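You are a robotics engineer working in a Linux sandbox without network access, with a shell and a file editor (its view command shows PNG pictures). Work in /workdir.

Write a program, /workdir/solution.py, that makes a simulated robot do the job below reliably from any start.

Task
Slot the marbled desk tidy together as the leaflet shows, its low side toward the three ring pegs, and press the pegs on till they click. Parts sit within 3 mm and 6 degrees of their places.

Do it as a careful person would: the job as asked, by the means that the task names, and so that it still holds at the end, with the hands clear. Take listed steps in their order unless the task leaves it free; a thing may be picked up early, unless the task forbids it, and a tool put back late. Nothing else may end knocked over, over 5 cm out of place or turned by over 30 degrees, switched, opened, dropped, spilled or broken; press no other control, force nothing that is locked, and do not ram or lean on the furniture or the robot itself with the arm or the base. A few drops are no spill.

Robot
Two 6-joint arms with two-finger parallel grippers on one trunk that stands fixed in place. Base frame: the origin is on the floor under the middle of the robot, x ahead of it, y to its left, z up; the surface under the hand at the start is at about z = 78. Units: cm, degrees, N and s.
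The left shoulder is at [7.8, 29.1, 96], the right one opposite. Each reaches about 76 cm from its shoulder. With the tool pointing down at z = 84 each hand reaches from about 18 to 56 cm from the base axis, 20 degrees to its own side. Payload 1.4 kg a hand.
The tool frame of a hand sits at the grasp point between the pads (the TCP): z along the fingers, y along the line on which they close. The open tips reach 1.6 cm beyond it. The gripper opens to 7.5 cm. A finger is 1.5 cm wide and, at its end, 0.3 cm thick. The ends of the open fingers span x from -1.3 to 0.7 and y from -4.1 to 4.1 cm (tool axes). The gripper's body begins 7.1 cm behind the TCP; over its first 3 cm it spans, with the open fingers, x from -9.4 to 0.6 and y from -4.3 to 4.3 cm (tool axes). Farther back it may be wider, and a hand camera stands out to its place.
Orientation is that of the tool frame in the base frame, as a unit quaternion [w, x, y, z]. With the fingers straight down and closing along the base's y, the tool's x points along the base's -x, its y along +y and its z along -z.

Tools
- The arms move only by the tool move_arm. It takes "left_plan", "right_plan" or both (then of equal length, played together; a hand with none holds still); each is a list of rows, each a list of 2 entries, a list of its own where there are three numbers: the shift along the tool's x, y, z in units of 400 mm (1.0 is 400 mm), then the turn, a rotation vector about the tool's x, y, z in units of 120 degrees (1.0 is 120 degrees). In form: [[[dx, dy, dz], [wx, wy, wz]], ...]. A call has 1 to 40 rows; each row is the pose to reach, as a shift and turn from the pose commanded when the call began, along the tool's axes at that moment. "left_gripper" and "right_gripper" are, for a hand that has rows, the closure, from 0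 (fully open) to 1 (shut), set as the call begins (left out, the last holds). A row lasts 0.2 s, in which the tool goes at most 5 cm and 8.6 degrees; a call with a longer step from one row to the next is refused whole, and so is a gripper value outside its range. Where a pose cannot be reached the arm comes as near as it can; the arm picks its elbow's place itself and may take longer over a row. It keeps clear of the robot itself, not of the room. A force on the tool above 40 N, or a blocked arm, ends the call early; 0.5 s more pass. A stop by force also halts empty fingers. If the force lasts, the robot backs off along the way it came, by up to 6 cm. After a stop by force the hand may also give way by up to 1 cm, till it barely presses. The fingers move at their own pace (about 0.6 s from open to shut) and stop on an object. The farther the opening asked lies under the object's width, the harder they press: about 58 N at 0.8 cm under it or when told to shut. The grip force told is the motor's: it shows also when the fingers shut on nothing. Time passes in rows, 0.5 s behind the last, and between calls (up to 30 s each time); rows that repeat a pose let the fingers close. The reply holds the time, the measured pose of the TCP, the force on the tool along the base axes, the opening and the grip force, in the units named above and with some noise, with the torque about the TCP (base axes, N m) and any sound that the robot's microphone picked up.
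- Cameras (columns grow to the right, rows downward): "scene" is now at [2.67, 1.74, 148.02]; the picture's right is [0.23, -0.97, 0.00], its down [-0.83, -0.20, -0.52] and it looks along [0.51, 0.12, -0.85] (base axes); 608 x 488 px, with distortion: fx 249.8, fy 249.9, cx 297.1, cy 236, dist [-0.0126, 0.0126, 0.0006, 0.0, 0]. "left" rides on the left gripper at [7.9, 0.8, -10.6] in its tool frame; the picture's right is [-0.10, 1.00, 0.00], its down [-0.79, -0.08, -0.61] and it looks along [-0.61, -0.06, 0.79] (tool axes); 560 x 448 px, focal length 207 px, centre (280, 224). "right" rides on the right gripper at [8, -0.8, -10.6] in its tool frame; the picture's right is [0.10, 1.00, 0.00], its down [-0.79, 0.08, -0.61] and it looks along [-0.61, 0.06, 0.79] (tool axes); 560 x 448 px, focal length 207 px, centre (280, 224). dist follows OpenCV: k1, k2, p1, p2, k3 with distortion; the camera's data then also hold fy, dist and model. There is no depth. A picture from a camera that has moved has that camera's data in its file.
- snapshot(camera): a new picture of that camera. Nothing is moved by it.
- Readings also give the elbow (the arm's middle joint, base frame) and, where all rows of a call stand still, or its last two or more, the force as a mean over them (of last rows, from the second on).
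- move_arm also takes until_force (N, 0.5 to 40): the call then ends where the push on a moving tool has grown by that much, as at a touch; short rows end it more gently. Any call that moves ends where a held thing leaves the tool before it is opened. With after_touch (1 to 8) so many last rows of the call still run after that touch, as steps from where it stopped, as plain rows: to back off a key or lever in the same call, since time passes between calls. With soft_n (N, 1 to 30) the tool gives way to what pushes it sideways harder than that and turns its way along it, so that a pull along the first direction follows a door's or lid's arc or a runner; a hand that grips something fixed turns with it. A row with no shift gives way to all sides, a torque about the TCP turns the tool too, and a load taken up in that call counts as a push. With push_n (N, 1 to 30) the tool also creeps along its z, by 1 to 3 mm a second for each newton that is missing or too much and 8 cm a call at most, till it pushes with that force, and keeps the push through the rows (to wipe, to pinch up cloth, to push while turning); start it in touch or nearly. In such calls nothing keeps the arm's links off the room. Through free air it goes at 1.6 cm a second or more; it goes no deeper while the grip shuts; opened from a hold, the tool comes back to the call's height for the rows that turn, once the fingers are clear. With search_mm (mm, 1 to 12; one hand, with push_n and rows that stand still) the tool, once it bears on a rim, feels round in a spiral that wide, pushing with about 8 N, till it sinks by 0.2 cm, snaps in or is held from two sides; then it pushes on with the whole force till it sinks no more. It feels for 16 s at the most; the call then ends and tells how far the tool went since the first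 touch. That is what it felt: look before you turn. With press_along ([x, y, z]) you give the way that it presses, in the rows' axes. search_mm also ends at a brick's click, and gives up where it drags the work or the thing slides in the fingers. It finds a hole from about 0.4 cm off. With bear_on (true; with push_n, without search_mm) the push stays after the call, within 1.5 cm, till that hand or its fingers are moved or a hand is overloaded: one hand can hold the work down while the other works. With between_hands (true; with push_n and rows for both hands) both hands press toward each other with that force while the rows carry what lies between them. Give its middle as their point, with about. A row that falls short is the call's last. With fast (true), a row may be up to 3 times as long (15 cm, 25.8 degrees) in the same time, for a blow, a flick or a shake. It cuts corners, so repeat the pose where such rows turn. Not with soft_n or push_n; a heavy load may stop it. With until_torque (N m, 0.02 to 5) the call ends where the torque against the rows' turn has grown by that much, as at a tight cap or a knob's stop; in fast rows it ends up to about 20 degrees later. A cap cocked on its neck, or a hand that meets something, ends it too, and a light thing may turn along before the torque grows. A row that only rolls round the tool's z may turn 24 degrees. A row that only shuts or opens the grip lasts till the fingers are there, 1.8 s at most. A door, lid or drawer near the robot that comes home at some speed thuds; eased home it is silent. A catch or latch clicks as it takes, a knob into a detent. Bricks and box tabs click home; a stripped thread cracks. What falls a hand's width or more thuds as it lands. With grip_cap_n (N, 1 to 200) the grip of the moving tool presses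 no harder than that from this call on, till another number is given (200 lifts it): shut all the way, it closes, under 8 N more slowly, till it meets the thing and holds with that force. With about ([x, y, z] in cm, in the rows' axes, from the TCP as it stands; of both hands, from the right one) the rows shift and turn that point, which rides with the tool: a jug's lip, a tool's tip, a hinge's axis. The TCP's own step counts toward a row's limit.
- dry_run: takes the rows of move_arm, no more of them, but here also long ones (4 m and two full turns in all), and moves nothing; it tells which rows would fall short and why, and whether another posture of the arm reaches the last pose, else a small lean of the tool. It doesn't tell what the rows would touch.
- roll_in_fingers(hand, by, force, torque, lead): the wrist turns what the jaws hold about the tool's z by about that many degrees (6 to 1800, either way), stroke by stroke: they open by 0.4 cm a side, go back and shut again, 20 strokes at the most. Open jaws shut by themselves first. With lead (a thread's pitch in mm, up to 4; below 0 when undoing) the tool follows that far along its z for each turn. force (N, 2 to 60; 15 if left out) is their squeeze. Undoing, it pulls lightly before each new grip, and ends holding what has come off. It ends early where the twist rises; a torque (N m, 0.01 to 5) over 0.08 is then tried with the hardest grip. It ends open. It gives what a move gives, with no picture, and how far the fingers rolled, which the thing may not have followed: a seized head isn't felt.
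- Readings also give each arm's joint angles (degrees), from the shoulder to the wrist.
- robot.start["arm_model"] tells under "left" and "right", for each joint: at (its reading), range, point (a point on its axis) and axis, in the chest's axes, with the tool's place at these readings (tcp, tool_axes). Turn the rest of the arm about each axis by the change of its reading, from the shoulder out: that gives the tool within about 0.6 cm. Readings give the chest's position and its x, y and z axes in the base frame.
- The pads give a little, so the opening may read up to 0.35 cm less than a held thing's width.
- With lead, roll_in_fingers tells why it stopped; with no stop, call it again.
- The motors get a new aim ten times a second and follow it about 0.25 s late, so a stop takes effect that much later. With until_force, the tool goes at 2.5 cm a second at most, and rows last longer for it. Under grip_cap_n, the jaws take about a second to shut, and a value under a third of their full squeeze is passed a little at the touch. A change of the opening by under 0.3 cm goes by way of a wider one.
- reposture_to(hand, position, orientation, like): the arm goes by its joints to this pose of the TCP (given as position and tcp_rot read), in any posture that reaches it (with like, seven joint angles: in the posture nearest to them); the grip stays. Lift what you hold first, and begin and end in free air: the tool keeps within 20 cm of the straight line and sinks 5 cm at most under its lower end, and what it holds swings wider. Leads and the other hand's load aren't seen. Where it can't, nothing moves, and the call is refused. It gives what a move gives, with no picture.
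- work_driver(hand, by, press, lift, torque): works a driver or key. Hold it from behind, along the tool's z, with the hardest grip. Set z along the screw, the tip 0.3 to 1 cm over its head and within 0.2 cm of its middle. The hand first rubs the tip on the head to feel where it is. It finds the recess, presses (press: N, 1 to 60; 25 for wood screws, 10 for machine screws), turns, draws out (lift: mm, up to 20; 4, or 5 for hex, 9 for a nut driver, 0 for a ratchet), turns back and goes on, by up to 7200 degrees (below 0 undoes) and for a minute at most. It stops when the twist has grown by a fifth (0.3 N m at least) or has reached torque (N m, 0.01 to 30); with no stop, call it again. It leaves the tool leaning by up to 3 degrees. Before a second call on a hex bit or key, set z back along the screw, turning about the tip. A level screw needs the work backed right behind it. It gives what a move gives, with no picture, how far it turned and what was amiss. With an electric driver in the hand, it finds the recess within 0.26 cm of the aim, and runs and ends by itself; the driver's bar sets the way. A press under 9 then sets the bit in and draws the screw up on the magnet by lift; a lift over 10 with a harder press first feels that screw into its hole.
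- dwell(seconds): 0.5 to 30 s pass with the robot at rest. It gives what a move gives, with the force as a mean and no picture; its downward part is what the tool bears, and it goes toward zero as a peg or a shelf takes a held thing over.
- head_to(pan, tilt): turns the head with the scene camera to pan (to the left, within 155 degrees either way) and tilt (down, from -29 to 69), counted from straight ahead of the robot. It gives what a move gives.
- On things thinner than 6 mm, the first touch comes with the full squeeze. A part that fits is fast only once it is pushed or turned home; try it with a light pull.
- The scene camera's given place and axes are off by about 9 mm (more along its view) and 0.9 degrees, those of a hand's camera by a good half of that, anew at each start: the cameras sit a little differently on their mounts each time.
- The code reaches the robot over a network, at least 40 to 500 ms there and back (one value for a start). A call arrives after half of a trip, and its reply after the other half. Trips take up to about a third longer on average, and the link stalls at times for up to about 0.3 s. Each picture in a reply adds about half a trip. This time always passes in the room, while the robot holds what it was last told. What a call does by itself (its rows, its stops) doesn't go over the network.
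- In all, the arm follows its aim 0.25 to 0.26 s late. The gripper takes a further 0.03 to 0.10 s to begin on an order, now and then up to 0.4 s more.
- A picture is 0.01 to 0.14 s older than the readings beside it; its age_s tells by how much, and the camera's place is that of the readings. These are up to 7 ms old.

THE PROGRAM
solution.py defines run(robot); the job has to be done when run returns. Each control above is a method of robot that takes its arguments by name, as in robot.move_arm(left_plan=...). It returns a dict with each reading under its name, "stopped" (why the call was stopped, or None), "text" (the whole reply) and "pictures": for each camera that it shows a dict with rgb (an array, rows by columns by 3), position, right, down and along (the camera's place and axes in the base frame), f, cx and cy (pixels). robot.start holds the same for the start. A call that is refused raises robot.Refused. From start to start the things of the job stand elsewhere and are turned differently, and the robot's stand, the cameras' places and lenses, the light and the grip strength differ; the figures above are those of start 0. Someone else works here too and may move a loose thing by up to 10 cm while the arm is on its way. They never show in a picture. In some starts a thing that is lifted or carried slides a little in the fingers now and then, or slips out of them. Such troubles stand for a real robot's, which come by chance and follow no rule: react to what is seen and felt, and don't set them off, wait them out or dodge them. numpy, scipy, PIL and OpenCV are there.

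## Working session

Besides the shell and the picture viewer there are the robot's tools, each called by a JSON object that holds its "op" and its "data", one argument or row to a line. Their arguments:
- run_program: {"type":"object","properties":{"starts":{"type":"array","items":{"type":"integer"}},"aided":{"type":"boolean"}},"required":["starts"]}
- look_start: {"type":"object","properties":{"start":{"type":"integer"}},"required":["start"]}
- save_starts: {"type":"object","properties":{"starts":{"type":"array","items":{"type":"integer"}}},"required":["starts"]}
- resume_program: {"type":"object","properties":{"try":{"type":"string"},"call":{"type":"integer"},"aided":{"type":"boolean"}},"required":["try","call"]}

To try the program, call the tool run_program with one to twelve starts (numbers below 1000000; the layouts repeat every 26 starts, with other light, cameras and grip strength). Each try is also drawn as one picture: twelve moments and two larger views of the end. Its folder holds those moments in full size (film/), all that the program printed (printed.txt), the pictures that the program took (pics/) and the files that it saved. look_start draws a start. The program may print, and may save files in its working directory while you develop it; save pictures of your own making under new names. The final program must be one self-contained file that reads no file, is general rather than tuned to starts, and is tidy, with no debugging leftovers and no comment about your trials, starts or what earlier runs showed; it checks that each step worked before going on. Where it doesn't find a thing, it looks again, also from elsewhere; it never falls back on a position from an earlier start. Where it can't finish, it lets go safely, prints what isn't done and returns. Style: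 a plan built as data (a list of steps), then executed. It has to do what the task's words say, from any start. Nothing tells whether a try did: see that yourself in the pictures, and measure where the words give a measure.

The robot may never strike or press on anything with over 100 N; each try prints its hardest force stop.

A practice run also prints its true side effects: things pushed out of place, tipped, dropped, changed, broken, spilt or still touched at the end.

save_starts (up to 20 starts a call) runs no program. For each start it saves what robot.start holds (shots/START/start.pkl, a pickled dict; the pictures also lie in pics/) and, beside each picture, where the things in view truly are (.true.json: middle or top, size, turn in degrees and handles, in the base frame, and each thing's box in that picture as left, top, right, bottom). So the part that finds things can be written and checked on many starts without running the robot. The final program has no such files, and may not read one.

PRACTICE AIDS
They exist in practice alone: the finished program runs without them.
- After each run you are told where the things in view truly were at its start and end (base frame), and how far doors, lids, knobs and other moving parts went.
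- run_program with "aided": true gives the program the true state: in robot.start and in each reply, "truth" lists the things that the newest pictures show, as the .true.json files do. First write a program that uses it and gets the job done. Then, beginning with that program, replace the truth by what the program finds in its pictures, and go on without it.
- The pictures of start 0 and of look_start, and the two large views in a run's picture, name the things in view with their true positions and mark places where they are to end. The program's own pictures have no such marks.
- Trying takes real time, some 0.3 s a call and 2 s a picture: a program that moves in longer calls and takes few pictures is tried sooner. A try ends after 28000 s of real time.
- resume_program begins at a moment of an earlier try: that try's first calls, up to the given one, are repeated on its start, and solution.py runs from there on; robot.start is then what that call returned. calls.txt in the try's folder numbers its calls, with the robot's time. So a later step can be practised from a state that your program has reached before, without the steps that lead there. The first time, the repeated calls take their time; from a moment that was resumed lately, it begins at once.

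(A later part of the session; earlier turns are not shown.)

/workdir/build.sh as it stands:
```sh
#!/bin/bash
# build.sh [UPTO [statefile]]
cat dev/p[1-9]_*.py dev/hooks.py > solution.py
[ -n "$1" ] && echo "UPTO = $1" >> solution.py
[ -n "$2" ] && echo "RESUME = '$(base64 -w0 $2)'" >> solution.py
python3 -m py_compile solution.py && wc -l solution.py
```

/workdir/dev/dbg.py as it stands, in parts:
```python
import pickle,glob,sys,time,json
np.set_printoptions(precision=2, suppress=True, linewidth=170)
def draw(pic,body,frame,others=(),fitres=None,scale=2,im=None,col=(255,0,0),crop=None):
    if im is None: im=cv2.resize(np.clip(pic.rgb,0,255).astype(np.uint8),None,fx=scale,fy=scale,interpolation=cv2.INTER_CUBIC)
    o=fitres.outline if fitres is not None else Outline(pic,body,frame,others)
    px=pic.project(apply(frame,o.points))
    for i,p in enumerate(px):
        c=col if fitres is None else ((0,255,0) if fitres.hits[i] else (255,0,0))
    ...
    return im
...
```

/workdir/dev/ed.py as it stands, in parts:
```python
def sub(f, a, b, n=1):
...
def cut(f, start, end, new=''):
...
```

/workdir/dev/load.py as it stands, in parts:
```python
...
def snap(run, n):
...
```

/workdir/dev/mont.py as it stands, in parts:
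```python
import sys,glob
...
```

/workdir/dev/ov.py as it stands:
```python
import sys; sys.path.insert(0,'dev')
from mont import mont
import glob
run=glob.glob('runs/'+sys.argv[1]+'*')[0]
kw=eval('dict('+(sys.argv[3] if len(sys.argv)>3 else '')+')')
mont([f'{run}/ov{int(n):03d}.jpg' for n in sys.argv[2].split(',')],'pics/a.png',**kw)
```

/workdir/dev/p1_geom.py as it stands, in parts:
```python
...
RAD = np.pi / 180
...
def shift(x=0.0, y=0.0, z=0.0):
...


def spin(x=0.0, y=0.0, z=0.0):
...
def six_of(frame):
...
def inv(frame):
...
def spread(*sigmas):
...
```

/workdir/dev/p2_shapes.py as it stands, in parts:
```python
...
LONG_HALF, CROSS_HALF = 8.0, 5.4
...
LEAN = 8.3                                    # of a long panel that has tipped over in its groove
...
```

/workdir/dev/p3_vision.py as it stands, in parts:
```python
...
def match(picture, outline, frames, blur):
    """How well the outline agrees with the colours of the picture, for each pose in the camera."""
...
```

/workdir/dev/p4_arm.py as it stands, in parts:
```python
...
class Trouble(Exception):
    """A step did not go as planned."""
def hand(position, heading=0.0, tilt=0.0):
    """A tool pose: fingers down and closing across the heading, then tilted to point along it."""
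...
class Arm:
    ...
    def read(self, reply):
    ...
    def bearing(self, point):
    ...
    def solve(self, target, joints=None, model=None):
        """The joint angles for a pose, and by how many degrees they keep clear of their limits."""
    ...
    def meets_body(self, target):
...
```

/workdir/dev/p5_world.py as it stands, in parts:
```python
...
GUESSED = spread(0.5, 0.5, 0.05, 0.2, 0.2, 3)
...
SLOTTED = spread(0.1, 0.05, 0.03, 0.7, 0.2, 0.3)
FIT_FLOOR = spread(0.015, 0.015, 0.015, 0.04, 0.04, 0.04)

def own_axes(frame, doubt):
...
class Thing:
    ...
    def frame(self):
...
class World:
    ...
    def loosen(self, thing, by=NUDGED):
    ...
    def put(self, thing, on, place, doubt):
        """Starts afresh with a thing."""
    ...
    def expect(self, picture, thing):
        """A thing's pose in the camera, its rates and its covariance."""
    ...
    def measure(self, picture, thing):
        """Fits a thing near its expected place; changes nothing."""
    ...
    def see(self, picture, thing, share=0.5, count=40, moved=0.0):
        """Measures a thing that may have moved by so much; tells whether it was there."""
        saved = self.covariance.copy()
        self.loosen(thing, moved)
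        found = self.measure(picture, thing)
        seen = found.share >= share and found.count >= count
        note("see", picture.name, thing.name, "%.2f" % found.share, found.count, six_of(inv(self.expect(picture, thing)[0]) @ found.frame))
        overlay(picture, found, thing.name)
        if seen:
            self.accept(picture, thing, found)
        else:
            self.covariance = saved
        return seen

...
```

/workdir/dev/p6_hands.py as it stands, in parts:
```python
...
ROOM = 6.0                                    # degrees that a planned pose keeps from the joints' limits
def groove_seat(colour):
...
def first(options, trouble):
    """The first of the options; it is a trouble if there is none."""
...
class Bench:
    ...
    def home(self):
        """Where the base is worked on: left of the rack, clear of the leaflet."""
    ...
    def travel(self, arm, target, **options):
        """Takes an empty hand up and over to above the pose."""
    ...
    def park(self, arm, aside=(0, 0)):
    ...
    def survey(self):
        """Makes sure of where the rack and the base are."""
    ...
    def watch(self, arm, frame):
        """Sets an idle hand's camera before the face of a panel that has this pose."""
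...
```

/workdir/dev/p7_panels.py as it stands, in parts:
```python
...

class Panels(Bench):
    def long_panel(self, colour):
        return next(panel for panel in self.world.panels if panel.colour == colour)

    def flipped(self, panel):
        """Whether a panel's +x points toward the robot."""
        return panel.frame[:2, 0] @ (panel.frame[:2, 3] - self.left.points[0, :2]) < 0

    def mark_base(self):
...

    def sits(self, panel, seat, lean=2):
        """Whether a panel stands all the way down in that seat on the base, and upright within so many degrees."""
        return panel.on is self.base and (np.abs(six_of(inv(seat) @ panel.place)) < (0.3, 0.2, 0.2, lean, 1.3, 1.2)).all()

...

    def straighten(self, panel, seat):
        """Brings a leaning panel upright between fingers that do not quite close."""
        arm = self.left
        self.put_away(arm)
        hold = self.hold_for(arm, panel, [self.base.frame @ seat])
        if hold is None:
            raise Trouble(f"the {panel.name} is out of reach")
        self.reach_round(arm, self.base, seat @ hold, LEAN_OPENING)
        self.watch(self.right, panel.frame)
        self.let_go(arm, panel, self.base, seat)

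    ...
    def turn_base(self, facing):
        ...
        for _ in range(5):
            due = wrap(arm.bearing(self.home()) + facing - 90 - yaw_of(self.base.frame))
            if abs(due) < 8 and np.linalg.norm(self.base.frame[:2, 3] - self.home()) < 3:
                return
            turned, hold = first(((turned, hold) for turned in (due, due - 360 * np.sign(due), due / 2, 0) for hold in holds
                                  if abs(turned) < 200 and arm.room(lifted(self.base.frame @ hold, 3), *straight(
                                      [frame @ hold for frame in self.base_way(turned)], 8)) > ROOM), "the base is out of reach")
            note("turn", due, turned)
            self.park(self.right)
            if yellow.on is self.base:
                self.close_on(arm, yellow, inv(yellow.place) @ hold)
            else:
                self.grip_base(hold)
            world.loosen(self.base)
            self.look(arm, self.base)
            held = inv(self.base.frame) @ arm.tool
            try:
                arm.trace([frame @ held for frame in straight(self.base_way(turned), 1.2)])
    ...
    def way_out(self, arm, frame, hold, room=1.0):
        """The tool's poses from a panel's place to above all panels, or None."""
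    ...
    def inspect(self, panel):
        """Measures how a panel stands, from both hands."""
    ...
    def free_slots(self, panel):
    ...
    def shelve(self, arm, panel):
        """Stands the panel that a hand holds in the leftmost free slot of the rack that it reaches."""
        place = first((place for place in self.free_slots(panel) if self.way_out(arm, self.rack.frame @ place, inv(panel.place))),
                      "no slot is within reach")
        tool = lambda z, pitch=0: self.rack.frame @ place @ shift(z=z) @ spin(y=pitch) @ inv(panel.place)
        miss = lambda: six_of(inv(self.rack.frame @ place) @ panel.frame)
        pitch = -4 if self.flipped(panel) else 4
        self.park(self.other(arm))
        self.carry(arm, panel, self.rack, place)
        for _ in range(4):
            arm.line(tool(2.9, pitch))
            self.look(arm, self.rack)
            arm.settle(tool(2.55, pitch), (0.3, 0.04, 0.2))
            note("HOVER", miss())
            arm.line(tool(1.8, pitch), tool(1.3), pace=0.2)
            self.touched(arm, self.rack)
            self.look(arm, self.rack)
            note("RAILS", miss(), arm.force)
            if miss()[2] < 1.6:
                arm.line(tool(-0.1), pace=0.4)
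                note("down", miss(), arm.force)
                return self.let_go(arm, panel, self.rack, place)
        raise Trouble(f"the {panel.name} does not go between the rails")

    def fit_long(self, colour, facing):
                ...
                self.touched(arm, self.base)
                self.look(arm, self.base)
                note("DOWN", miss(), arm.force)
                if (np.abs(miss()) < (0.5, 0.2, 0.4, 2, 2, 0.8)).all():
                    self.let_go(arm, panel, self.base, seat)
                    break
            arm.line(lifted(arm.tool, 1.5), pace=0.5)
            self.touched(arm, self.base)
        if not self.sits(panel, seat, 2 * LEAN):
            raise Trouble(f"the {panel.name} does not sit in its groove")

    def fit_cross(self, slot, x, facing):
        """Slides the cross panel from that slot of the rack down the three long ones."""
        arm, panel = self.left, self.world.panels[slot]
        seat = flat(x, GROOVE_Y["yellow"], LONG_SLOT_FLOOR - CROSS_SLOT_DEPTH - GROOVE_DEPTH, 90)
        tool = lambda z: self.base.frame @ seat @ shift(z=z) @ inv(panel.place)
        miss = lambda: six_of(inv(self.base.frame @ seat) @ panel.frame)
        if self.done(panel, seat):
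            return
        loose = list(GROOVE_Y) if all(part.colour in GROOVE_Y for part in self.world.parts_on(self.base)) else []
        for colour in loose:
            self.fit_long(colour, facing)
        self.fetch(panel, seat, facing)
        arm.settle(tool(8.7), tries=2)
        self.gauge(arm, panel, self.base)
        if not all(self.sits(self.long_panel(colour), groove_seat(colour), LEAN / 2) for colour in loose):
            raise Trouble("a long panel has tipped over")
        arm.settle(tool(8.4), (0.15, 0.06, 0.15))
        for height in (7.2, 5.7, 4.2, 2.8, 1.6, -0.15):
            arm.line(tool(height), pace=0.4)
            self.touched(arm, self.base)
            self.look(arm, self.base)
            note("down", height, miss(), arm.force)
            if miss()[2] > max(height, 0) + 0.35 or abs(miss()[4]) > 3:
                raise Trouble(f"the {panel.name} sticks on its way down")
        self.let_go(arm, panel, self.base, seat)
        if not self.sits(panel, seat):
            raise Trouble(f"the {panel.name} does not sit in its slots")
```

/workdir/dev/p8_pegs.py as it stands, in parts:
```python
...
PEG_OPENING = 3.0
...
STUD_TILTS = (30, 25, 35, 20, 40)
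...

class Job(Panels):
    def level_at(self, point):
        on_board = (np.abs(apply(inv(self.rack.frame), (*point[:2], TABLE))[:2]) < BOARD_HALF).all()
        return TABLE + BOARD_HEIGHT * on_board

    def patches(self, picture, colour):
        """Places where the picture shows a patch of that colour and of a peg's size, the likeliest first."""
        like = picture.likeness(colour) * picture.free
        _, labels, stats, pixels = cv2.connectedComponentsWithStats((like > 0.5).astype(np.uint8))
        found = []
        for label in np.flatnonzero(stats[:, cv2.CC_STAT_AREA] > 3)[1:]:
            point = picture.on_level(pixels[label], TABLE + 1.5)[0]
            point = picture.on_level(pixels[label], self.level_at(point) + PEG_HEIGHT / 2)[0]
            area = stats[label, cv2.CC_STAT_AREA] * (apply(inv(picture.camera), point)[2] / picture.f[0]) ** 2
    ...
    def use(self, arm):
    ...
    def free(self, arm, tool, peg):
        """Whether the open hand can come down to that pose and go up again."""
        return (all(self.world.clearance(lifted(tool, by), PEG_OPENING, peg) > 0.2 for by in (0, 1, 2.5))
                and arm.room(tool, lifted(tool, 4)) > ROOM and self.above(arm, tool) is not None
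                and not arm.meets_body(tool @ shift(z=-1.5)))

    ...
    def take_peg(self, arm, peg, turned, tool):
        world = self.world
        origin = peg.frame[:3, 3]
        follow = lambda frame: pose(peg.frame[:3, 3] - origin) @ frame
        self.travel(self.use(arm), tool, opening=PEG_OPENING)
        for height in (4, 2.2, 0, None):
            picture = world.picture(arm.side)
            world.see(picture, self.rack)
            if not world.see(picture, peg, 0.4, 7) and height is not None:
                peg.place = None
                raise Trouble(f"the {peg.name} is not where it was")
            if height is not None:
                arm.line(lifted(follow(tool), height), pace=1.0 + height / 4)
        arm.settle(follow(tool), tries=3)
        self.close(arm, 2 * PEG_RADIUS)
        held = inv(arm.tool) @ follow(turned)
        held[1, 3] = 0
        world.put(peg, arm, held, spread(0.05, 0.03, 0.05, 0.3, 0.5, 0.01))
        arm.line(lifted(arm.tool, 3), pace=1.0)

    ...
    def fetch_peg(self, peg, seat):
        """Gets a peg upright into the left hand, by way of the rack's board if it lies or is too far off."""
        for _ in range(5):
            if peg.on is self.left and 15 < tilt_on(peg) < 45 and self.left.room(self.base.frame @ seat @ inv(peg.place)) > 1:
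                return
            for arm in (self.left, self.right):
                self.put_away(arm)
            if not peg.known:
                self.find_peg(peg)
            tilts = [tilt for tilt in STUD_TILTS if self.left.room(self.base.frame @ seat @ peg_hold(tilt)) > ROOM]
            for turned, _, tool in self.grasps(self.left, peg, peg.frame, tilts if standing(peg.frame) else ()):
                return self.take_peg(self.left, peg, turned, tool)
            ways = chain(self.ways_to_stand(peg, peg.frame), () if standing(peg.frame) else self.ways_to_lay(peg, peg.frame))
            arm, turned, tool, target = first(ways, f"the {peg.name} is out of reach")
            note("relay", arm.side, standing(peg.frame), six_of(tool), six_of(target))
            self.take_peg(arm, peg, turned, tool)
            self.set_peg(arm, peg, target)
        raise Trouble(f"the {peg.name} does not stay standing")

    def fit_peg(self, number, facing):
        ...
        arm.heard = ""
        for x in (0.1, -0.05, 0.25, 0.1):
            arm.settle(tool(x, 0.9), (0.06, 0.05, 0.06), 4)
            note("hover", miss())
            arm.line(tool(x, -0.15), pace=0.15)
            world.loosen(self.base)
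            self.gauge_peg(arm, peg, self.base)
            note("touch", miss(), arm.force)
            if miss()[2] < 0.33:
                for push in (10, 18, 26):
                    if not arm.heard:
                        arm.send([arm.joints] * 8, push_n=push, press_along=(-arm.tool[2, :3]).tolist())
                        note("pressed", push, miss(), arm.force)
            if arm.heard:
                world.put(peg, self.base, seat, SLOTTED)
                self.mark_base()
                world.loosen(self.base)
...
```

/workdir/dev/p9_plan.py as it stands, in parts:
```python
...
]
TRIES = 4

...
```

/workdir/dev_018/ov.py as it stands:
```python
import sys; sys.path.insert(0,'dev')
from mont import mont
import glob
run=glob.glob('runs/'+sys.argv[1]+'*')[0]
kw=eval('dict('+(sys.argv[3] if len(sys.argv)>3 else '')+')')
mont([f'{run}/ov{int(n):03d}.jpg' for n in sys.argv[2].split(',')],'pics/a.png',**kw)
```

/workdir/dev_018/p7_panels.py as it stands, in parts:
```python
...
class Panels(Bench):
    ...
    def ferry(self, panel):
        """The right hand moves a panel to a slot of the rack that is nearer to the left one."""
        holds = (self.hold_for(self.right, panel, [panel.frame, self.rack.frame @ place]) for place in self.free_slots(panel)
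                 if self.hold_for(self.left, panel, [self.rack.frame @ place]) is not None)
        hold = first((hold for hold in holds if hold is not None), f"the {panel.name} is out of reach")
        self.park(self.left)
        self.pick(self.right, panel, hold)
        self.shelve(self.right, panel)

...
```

```bash
cd /workdir; grep -n -B42 -A25 "does not click" runs/026_start28/log.txt | grep -v "see left base" | cut -c1-190; grep -n -B22 -A6 "not where" runs/026_start50/log.txt | cut -c1-220
```

```text
323-443  626 examine [0.98 0.65 0.65 0.6  0.65 0.41 0.45 0.67 0.66 0.67 0.59 0.4  0.46]
324-443  626 choose right orange peg [('1.00', 30)] [37.09 -9.46 78.  ] 0.0
325-444  626 dry left hand would fall short: row 1 (row 1: the arm would meet the other arm; short by 9.6 c
326-448  636 see left rack 0.80 121 [-0.03 -0.16 -0.06 -0.07 -0.   -0.28]
327-448  636 see left orange peg 1.00 26 [-0.02 -0.08  0.04  0.01  0.02  1.38]
328-450  638 see left rack 0.75 73 [ 0.01 -0.01  0.05 -0.   -0.03 -0.01]
329-450  638 see left orange peg 1.00 36 [-0.06 -0.05  0.01  0.03 -0.    1.03]
330-452  639 see left rack 0.75 46 [ 0.01 -0.01  0.01  0.01  0.01 -0.02]
331-452  639 see left orange peg 1.00 38 [-0.02 -0.04 -0.03  0.01 -0.02  1.69]
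332-454  640 see left rack 0.84 36 [ 0.05 -0.    0.07 -0.02  0.02  0.01]
333-454  640 see left orange peg 0.89 31 [ 0.14  0.08 -0.    0.02 -0.   -5.64]
334-455  642 gripped 1.63 53.5 [ 0.4 -0.2  1.7]
336-459  649 see left orange peg 1.00 17 [-0.02 -0.01 -0.05  0.01 -0.03 -0.  ]
338-461  651 see left orange peg 0.88 15 [ 0.01 -0.01 -0.01  0.01  0.07 -0.  ]
340-463  652 see left orange peg 0.71 12 [ 0.01 -0.01  0.    0.01  0.05 -0.  ]
341-465  654 hover [ 0.07  0.05  0.87 -0.07  0.02 -0.  ]
343-467  656 see left orange peg 0.59 10 [ 0.01 -0.01  0.01  0.01  0.11 -0.  ]
344-467  656 touch [ 0.05 -0.04  0.33 -0.1   0.25  0.22] [-1.9  0.8  6.4]
346-469  657 see left orange peg 0.72 13 [ 0.   -0.   -0.01  0.    0.06  0.  ]
347-471  659 hover [-0.01 -0.01  0.93  0.1  -0.08 -0.23]
349-473  661 see left orange peg 0.78 14 [ 0.01 -0.   -0.    0.    0.11  0.  ]
350-473  661 touch [ 0.09 -0.22  0.53  0.06 -0.28 -0.35] [-1.   0.7  9.5]
352-475  663 see left orange peg 0.72 13 [ 0.   -0.   -0.   -0.    0.05  0.  ]
353-477  665 hover [ 0.21 -0.02  0.92  0.14 -0.19  0.03]
355-479  667 see left orange peg 0.65 11 [ 0.01 -0.   -0.    0.    0.13 -0.  ]
356-479  667 touch [ 0.33  0.05  0.54 -0.28 -0.35 -0.04] [-1.8  1.3 11.1]
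358-481  668 see left orange peg 0.72 13 [ 0.   -0.   -0.   -0.01  0.13  0.  ]
359-484  671 hover [ 0.1   0.02  0.94 -0.05 -0.15  0.06]
361-486  673 see left orange peg 0.76 13 [ 0.   -0.   -0.   -0.    0.16  0.  ]
362-486  673 touch [ 0.23 -0.22  0.53 -0.5  -0.47 -0.22] [-3.   0.8 12. ]
364-488  674 see left orange peg 0.65 11 [ 0.   -0.   -0.   -0.    0.12 -0.  ]
365:488  674 TROUBLE the orange peg does not click
367-493  680 see left orange peg 1.00 17 [ 0.01 -0.   -0.03 -0.01  0.07 -0.  ]
369-495  682 see left orange peg 0.71 12 [ 0.01  0.   -0.01 -0.    0.04  0.  ]
371-497  683 see left orange peg 0.76 13 [ 0.   -0.    0.01 -0.    0.07 -0.  ]
372-501  687 hover [ 0.12  0.    0.94 -0.02  0.13 -0.08]
374-503  689 see left orange peg 0.67 10 [ 0.01 -0.    0.01  0.    0.16  0.  ]
375-503  689 touch [ 0.1  -0.09  0.27 -0.06 -0.    0.04] [-1.4  0.5  6.9]
376-504  691    REPLY None ['heard: snap']
377-504  691 pressed 10 [ 0.14 -0.03 -0.18 -0.13 -0.11  0.21] [-3.5  3.8 12.6]
379-507  694 see left orange peg 1.00 33 [ 0.01 -0.01 -0.    0.1  -0.    0.  ]
380-507  694 ===== 9 fit_peg [1, -25]
381-510  700 see scene rack 0.79 72 [ 0.26 -0.08 -0.39  0.03 -0.04  0.02]
382-510  700 patches purple [(np.float64(-0.79), array([ 35.28, -26.71])), (np.float64(1.05), array([44.18, 16.59]))]
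383-513  703 see right rack 0.75 86 [-0.13  0.05  0.28  0.23 -0.29  0.08]
384-513  703 patches purple [(np.float64(-0.83), array([ 35.16, -26.95]))]
385-513  703 examine [0.5  0.44 0.22 0.21 0.22 0.31 0.47 0.43 0.17 0.19 0.21 0.33 0.42]
386-517  710 see right rack 0.66 59 [-0.21 -0.02  0.18  0.17 -0.14  0.12]
387-517  710 patches purple [(np.float64(-0.8), array([ 35.16, -27.03]))]
388-517  710 examine [1.   0.73 0.66 0.64 0.4  0.51 0.7  0.68 0.62 0.57 0.45 0.52 0.63]
389-517  710 choose right purple peg [('1.00', 30)] [ 35.16 -27.03  78.  ] 0.0
390-518  710 dry left hand would fall short: row 1 (row 1: the arm would meet the other arm; short by 3.9 c
401-500  766 see left orange peg 0.93 28 [-0.03 -0.02 -0.01 -0.14  0.    0.04]
402-502  768 see left rack 1.00 75 [ 0.09 -0.   -0.09  0.04 -0.05  0.01]
403-502  768 see left orange peg 0.79 22 [ 0.   -0.04 -0.   -0.11  0.01  0.04]
404-506  772 gripped 1.6 58.2 [ 1.6 -1.7  6.6]
405-510  780 see left rack 0.90 183 [ 0.78 -0.14 -0.14  0.33 -0.54 -0.82]
406-510  780 see left orange peg 0.83 10 [ 0.03  0.01 -0.   -0.02 -0.1   0.  ]
407-512  782 see left rack 0.81 89 [ 0.2  -0.37  0.13  0.09 -0.28 -0.29]
408-512  782 see left orange peg 0.58 7 [-0.02 -0.    0.01  0.01 -0.17  0.  ]
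409-519  796 see left rack 0.68 76 [ 0.33 -0.4   0.08  0.23 -0.49 -0.26]
410-519  796 patches orange [(np.float64(-0.74), array([40.37,  3.13]))]
411-519  796 examine [0.43 0.21 0.19 0.2  0.37 0.38 0.22 0.21 0.2  0.18 0.36 0.39 0.32]
412-523  802 see left rack 0.54 89 [ 0.83 -0.24 -0.13 -0.02 -0.35  0.37]
413-523  802 patches orange [(np.float64(-0.63), array([40.48,  2.94])), (np.float64(1.23), array([56.02, 28.64])), (np.float64(1.9), array([60.38, 34.43])), (np.float64(2.15), array([53.  , 24.65]))]
414-523  802 examine [0.92 0.66 0.45 0.43 0.6  0.62 0.63 0.66 0.44 0.37 0.56 0.62 0.76]
415-523  802 choose left orange peg [('0.97', 29)] [40.48  2.94 78.9 ] 0.0
416-524  802 dry every row is in reach
417-527  808 see left rack 0.62 81 [ 0.59 -0.22 -0.03  0.06 -0.35  0.16]
418-527  808 see left orange peg 0.92 24 [-0.09 -0.02 -0.02 -0.02 -0.03 -1.1 ]
419-529  810 see left rack 0.61 88 [ 0.66 -0.25  0.07  0.2  -0.16 -0.3 ]
420-529  810 see left orange peg 0.86 31 [-0.16 -0.01 -0.13 -0.18 -0.16  2.93]
421-531  811 see left rack 0.87 111 [ 0.32 -0.21  0.    0.29  0.01 -0.39]
422-531  811 see left orange peg 0.39 15 [-0.02 -0.04 -0.    0.    0.02  2.27]
423:531  811 TROUBLE the orange peg is not where it was
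424-535  818 see scene rack 0.12 11 [-0.09  0.01  0.14 -0.01  0.    0.  ]
425-536  818 choose scene rack [('1.00', 89), ('0.99', 88), ('0.99', 88), ('0.63', 58), ('0.64', 54), ('0.59', 55)] [48.  -9.5 78.9] 0.0
426-536  818 patches orange [(np.float64(-0.25), array([41.2 ,  2.77]))]
427-539  824 see left rack 0.98 123 [-0.44  0.02 -0.28 -0.17  0.57  0.04]
428-539  824 patches orange [(np.float64(-0.68), array([40.84,  2.9 ]))]
429-539  824 examine [0.42 0.21 0.19 0.14 0.43 0.4  0.18 0.19 0.19 0.19 0.39 0.38 0.17]
```

```bash
cd /workdir; sed -n '384,406p' runs/026_start50/log.txt | cut -c1-220; grep -i "board" runs/026_start50/*.txt | head; python3 dev/ov.py 026_start50 502,510,512,531 'cols=2,scale=0.6'
```

```text
480  737 examine [0.15 0.16 0.18 0.34 0.26 0.16 0.14 0.16 0.17 0.33 0.18 0.22 0.23]
484  744 see right rack 0.98 87 [ 0.41 -0.03 -0.04  0.05 -0.19 -0.08]
484  744 patches orange [(np.float64(-0.62), array([39.82, -3.46]))]
484  744 examine [0.52 0.37 0.49 0.83 0.71 0.34 0.32 0.29 0.45 0.83 0.68 0.46 0.42]
484  744 choose right orange peg [('1.00', 30)] [40.37 -2.51 79.8 ] -120.00000000000001
488  749 see right rack 0.93 85 [ 0.16  0.01 -0.02  0.03 -0.03 -0.04]
488  749 see right orange peg 0.97 33 [ 0.   -0.04 -0.02 -0.49 -0.01 -0.  ]
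488  749 hole False 0.6590786
489  749 dry left hand would fall short: row 1 (row 1: the arm would meet the other arm; short by 7.8 c
490  749 dry left hand would fall short: row 1 (row 1: the arm would meet the other arm; short by 0.7 c
491  749 dry left hand would fall short: row 1 (row 1: the arm would meet the other arm; short by 17.3 
491  749 relay left False [ 40.11  -2.71  80.72 132.65  81.25 -43.1 ] [  40.08    3.06   79.2   -25.28   -9.62 -136.39]
496  763 see left rack 0.98 149 [ 0.21 -0.69 -0.24  0.06 -0.2  -0.27]
496  763 see left orange peg 0.87 26 [ 0.01 -0.09  0.52 -0.1   0.   -0.01]
498  765 see left rack 1.00 115 [ 0.22 -0.06 -0.17  0.04 -0.05 -0.18]
498  765 see left orange peg 1.00 32 [-0.05 -0.02 -0.07  0.03 -0.01  0.06]
500  766 see left rack 0.94 96 [ 0.02 -0.03 -0.05 -0.01  0.02 -0.09]
500  766 see left orange peg 0.93 28 [-0.03 -0.02 -0.01 -0.14  0.    0.04]
502  768 see left rack 1.00 75 [ 0.09 -0.   -0.09  0.04 -0.05  0.01]
502  768 see left orange peg 0.79 22 [ 0.   -0.04 -0.   -0.11  0.01  0.04]
506  772 gripped 1.6 58.2 [ 1.6 -1.7  6.6]
510  780 see left rack 0.90 183 [ 0.78 -0.14 -0.14  0.33 -0.54 -0.82]
510  780 see left orange peg 0.83 10 [ 0.03  0.01 -0.   -0.02 -0.1   0.  ]
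```

View /workdir/pics/a.png

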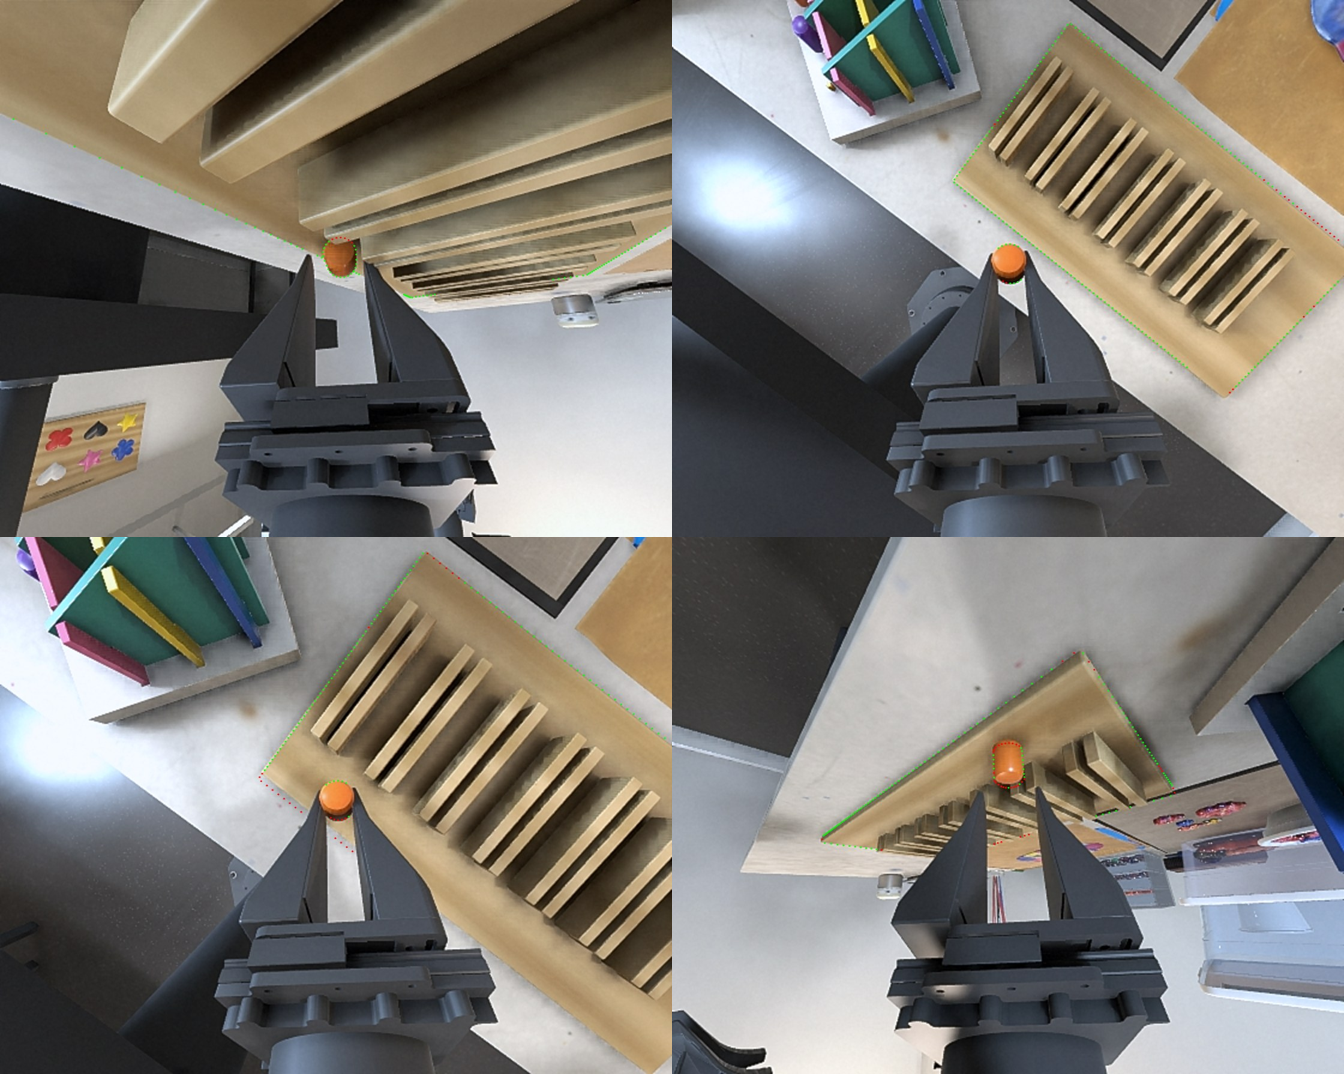

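```bash
cd /workdir; cat > dev/t22.py <<'E'
exec(open('dev/load.py').read())
import re
def note(*a): pass
for run in sys.argv[1:]:
    out=[]
    for l in open(glob.glob(f'runs/{run}*/log.txt')[0]):
        m=re.match(r'\s*(\d+)\s+\d+ see (\w+) (rack|base) ([\d.]+) (\d+)',l)
        if m and float(m[4])>0.38:
            n=int(m[1])
            try: job,p=snap(run,n)
            except Exception as e: continue
            if p.name!=m[2]: continue
            w=job.world; t=getattr(w,m[3])
            if not t.known: continue
            guess,rates,doubt=w.expect(p,t); f=w.measure(p,t)
            v=six_of(inv(guess)@f.frame)
            out.append((n,m[2][0],m[3],round(float(v@np.linalg.solve(doubt,v)),0),round(f.share,2)))
    d=np.array([o[3] for o in out]); print(run,len(d),np.percentile(d,[50,75,90,97]),[o for o in out if o[3]>22])
E
(python3 dev/t22.py 026_start50 026_start33 > /tmp/a.txt &) ; python3 dev/t22.py 026_start29 026_start41; sleep 20; cat /tmp/a.txt
```

```text
026_start29 179 [0.   1.   2.   3.66] []
026_start41 227 [1. 1. 2. 4.] []
026_start50 195 [ 1.  2.  4. 15.] [(510, 'l', 'rack', 35.0, 0.9), (529, 'l', 'rack', 30.0, 0.61)]
026_start33 136 [1.   2.   4.5  8.95] [(51, 'l', 'base', 40.0, 0.76), (294, 'l', 'base', 34.0, 0.48)]
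```

```bash
cd /workdir; cat dev/ed.py; cat > /tmp/e.py <<'E'
exec(open('dev/ed.py').read())
sub('p5','''        found = self.measure(picture, thing)
        seen = found.share''','''        found = self.measure(picture, thing)
        guess, _, doubt = self.expect(picture, thing)
        surprise = six_of(inv(guess) @ found.frame)
        if thing.on is None and surprise @ np.linalg.solve(doubt, surprise) > 12:
            note("SURPRISE", surprise)
            self.loosen(thing, own_axes(thing.place, GUESSED))
            found = self.measure(picture, thing)
        seen = found.share''')
sub('p5','''FIT_FLOOR =''','''SEATED = spread(0.03, 0.03, 0.01, 0.5, 0.1, 0.2)
FIT_FLOOR =''')
cut('p7','    def sits(self','    def straighten','''    def sits(self, panel, seat):
        """Whether a panel stands all the way down in that seat; if so, the seat tells its pose best."""
        if panel.on is not self.base:
            return False
        x, y, z, lean, pitch, yaw = six_of(inv(seat) @ panel.place)
        highest_end = z + abs(pitch) * RAD * (CROSS_HALF if panel.colour == "teal" else LONG_HALF)
        if max(abs(x), abs(y), abs(yaw) / 4) > 0.35 or not -0.6 < highest_end < 0.38:
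            return False
        self.world.put(panel, self.base, seat @ spin(x=LEAN * np.clip(np.rint(lean / LEAN), -1, 1)), SEATED)
        return True

    def done(self, panel, seat):
        """Whether an earlier attempt has left a panel in its seat; one that leans there is set upright."""
        self.survey()
        if panel.on is self.base:
            if self.watcher is not self.right:
                self.travel(self.left, hand((*panel.frame[:2, 3], 98), self.left.bearing(self.home()), 25))
                self.watch(self.right, panel.frame)
            self.inspect(panel)
            for _ in range(3):
                if self.sits(panel, seat) and leans(panel):
                    self.straighten(panel, seat)
        return self.sits(panel, seat) and not leans(panel)

''')
sub('p7','''class Panels(Bench):''','''def leans(panel):
    return panel.place[2, 2] < np.cos(LEAN / 2 * RAD)


class Panels(Bench):''')
sub('p7','if not self.sits(panel, seat, 2 * LEAN):','if not self.sits(panel, seat):')
sub('p7','if not all(self.sits(self.long_panel(colour), groove_seat(colour), LEAN / 2) for colour in loose):','if any(leans(self.long_panel(colour)) for colour in loose):')
sub('p7','''        place = first((place for place in self.free_slots(panel) if self.way_out(arm, self.rack.frame @ place, inv(panel.place))),
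                      "no slot is within reach")
        tool = lambda z, pitch=0: self.rack.frame @ place @ shift(z=z) @ spin(y=pitch) @ inv(panel.place)
        miss = lambda: six_of(inv(self.rack.frame @ place) @ panel.frame)
        pitch = -4 if self.flipped(panel) else 4
''','''        pitch = -4 if self.flipped(panel) else 4
        place = first((place for room in (ROOM, 1) for place in self.free_slots(panel) if all(
            self.way_out(arm, self.rack.frame @ place @ spin(y=by), inv(panel.place), room) for by in (0, pitch))),
                      "no slot is within reach")
        tool = lambda z, pitch=0: self.rack.frame @ place @ shift(z=z) @ spin(y=pitch) @ inv(panel.place)
        miss = lambda: six_of(inv(self.rack.frame @ place) @ panel.frame)
''')
sub('p8','if miss()[2] < 0.33:','if miss()[2] < 0.42:')
E
python3 /tmp/e.py; grep -n "touch \[" runs/02[46]_start*/log.txt | sed 's/.*touch \[//' | awk '{print $3}' | sort -n | uniq -c | tr '\n' ';'
```

```text
def sub(f, a, b, n=1):
    import glob; f=glob.glob(f'/workdir/dev/{f}_*.py')[0]
    s=open(f).read(); assert s.count(a)>=1, (f,a); s=s.replace(a,b) if n==0 else s.replace(a,b,n); open(f,'w').write(s)
def cut(f, start, end, new=''):
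    import glob; f=glob.glob(f'/workdir/dev/{f}_*.py')[0]
    s=open(f).read(); i=s.index(start); j=s.index(end,i) if end else len(s); open(f,'w').write(s[:i]+new+s[j:])
      1 -0.23;      1 -0.17;      1 -0.1;      1 -0.09;      1 -0.06;      1 -0.03;      1 -0.02;      1 -0.;      1 0.02;      2 0.04;      2 0.05;      1 0.06;      2 0.07;      1 0.1;      1 0.11;      1 0.13;      1 0.14;      1 0.17;      1 0.18;      2 0.19;      1 0.2;      1 0.21;      1 0.23;      1 0.24;      2 0.26;      1 0.27;      1 0.28;      1 0.3;      1 0.32;      1 0.33;      1 0.34;      1 0.37;      1 0.47;      1 0.51;      2 0.53;      3 0.54;      1 0.57;
```

```bash
cd /workdir; cat > /tmp/e.py <<'E'
exec(open('dev/ed.py').read())
sub('p8','''                and not arm.meets_body(tool @ shift(z=-1.5)))''','''                and not any(np.abs(six_of(inv(failed) @ tool)).max() < 12 for failed in self.failed_grasps)
                and not arm.meets_body(shift(-1.5, 0, -0.7) @ tool))''')
sub('p8','''class Job(Panels):
''','''class Job(Panels):
    def __init__(self, robot):
        super().__init__(robot)
        self.failed_grasps = []

''')
sub('p8','''        self.travel(self.use(arm), tool, opening=PEG_OPENING)
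        for height in (4, 2.2, 0, None):''','''        self.failed_grasps = self.failed_grasps[-1:] + [tool]
        self.travel(self.use(arm), tool, opening=PEG_OPENING)
        for height in (4, 2.2, 0, None):''')
sub('p8','''        held = inv(arm.tool) @ follow(turned)
''','''        self.failed_grasps = []
        held = inv(arm.tool) @ follow(turned)
''')
sub('p8','''            tilts = [tilt for tilt in STUD_TILTS''','''            self.park(self.right)
            tilts = [tilt for tilt in STUD_TILTS''')
sub('p8','''            ways = chain(self.ways_to_stand''','''            self.park(self.left)
            ways = chain(self.ways_to_stand''')
sub('p9','TRIES = 4','TRIES = 6')
E
python3 /tmp/e.py; grep -n "def fetch_peg" -A24 dev/p8_pegs.py
```

```text
234:    def fetch_peg(self, peg, seat):
235-        """Gets a peg upright into the left hand, by way of the rack's board if it lies or is too far off."""
236-        for _ in range(5):
237-            if peg.on is self.left and 15 < tilt_on(peg) < 45 and self.left.room(self.base.frame @ seat @ inv(peg.place)) > 1:
238-                return
239-            for arm in (self.left, self.right):
240-                self.put_away(arm)
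241-            if not peg.known:
242-                self.find_peg(peg)
243-            self.park(self.right)
244-            tilts = [tilt for tilt in STUD_TILTS if self.left.room(self.base.frame @ seat @ peg_hold(tilt)) > ROOM]
245-            for turned, _, tool in self.grasps(self.left, peg, peg.frame, tilts if standing(peg.frame) else ()):
246-                return self.take_peg(self.left, peg, turned, tool)
247-            self.park(self.left)
248-            ways = chain(self.ways_to_stand(peg, peg.frame), () if standing(peg.frame) else self.ways_to_lay(peg, peg.frame))
249-            arm, turned, tool, target = first(ways, f"the {peg.name} is out of reach")
250-            note("relay", arm.side, standing(peg.frame), six_of(tool), six_of(target))
251-            self.take_peg(arm, peg, turned, tool)
252-            self.set_peg(arm, peg, target)
253-        raise Trouble(f"the {peg.name} does not stay standing")
254-
255-    def fit_peg(self, number, facing):
256-        """Sets a peg on its stud and presses it till it clicks."""
257-        arm, world, peg = self.left, self.world, self.world.pegs[number]
258-        if peg.on is self.base:
```

```bash
cd /workdir; cat > /tmp/e.py <<'E'
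exec(open('dev/ed.py').read())
sub('p8','''            arm, turned, tool, target = first(ways, f"the {peg.name} is out of reach")
''','''            way = next(ways, None)
            if way is None:
                self.failed_grasps = []
                raise Trouble(f"the {peg.name} is out of reach")
            arm, turned, tool, target = way
''')
sub('p8','self.failed_grasps = self.failed_grasps[-1:] + [tool]','self.failed_grasps.append(tool)')
E
python3 /tmp/e.py; ./build.sh; python3 -c "import solution"
```

```text
1961 solution.py
```

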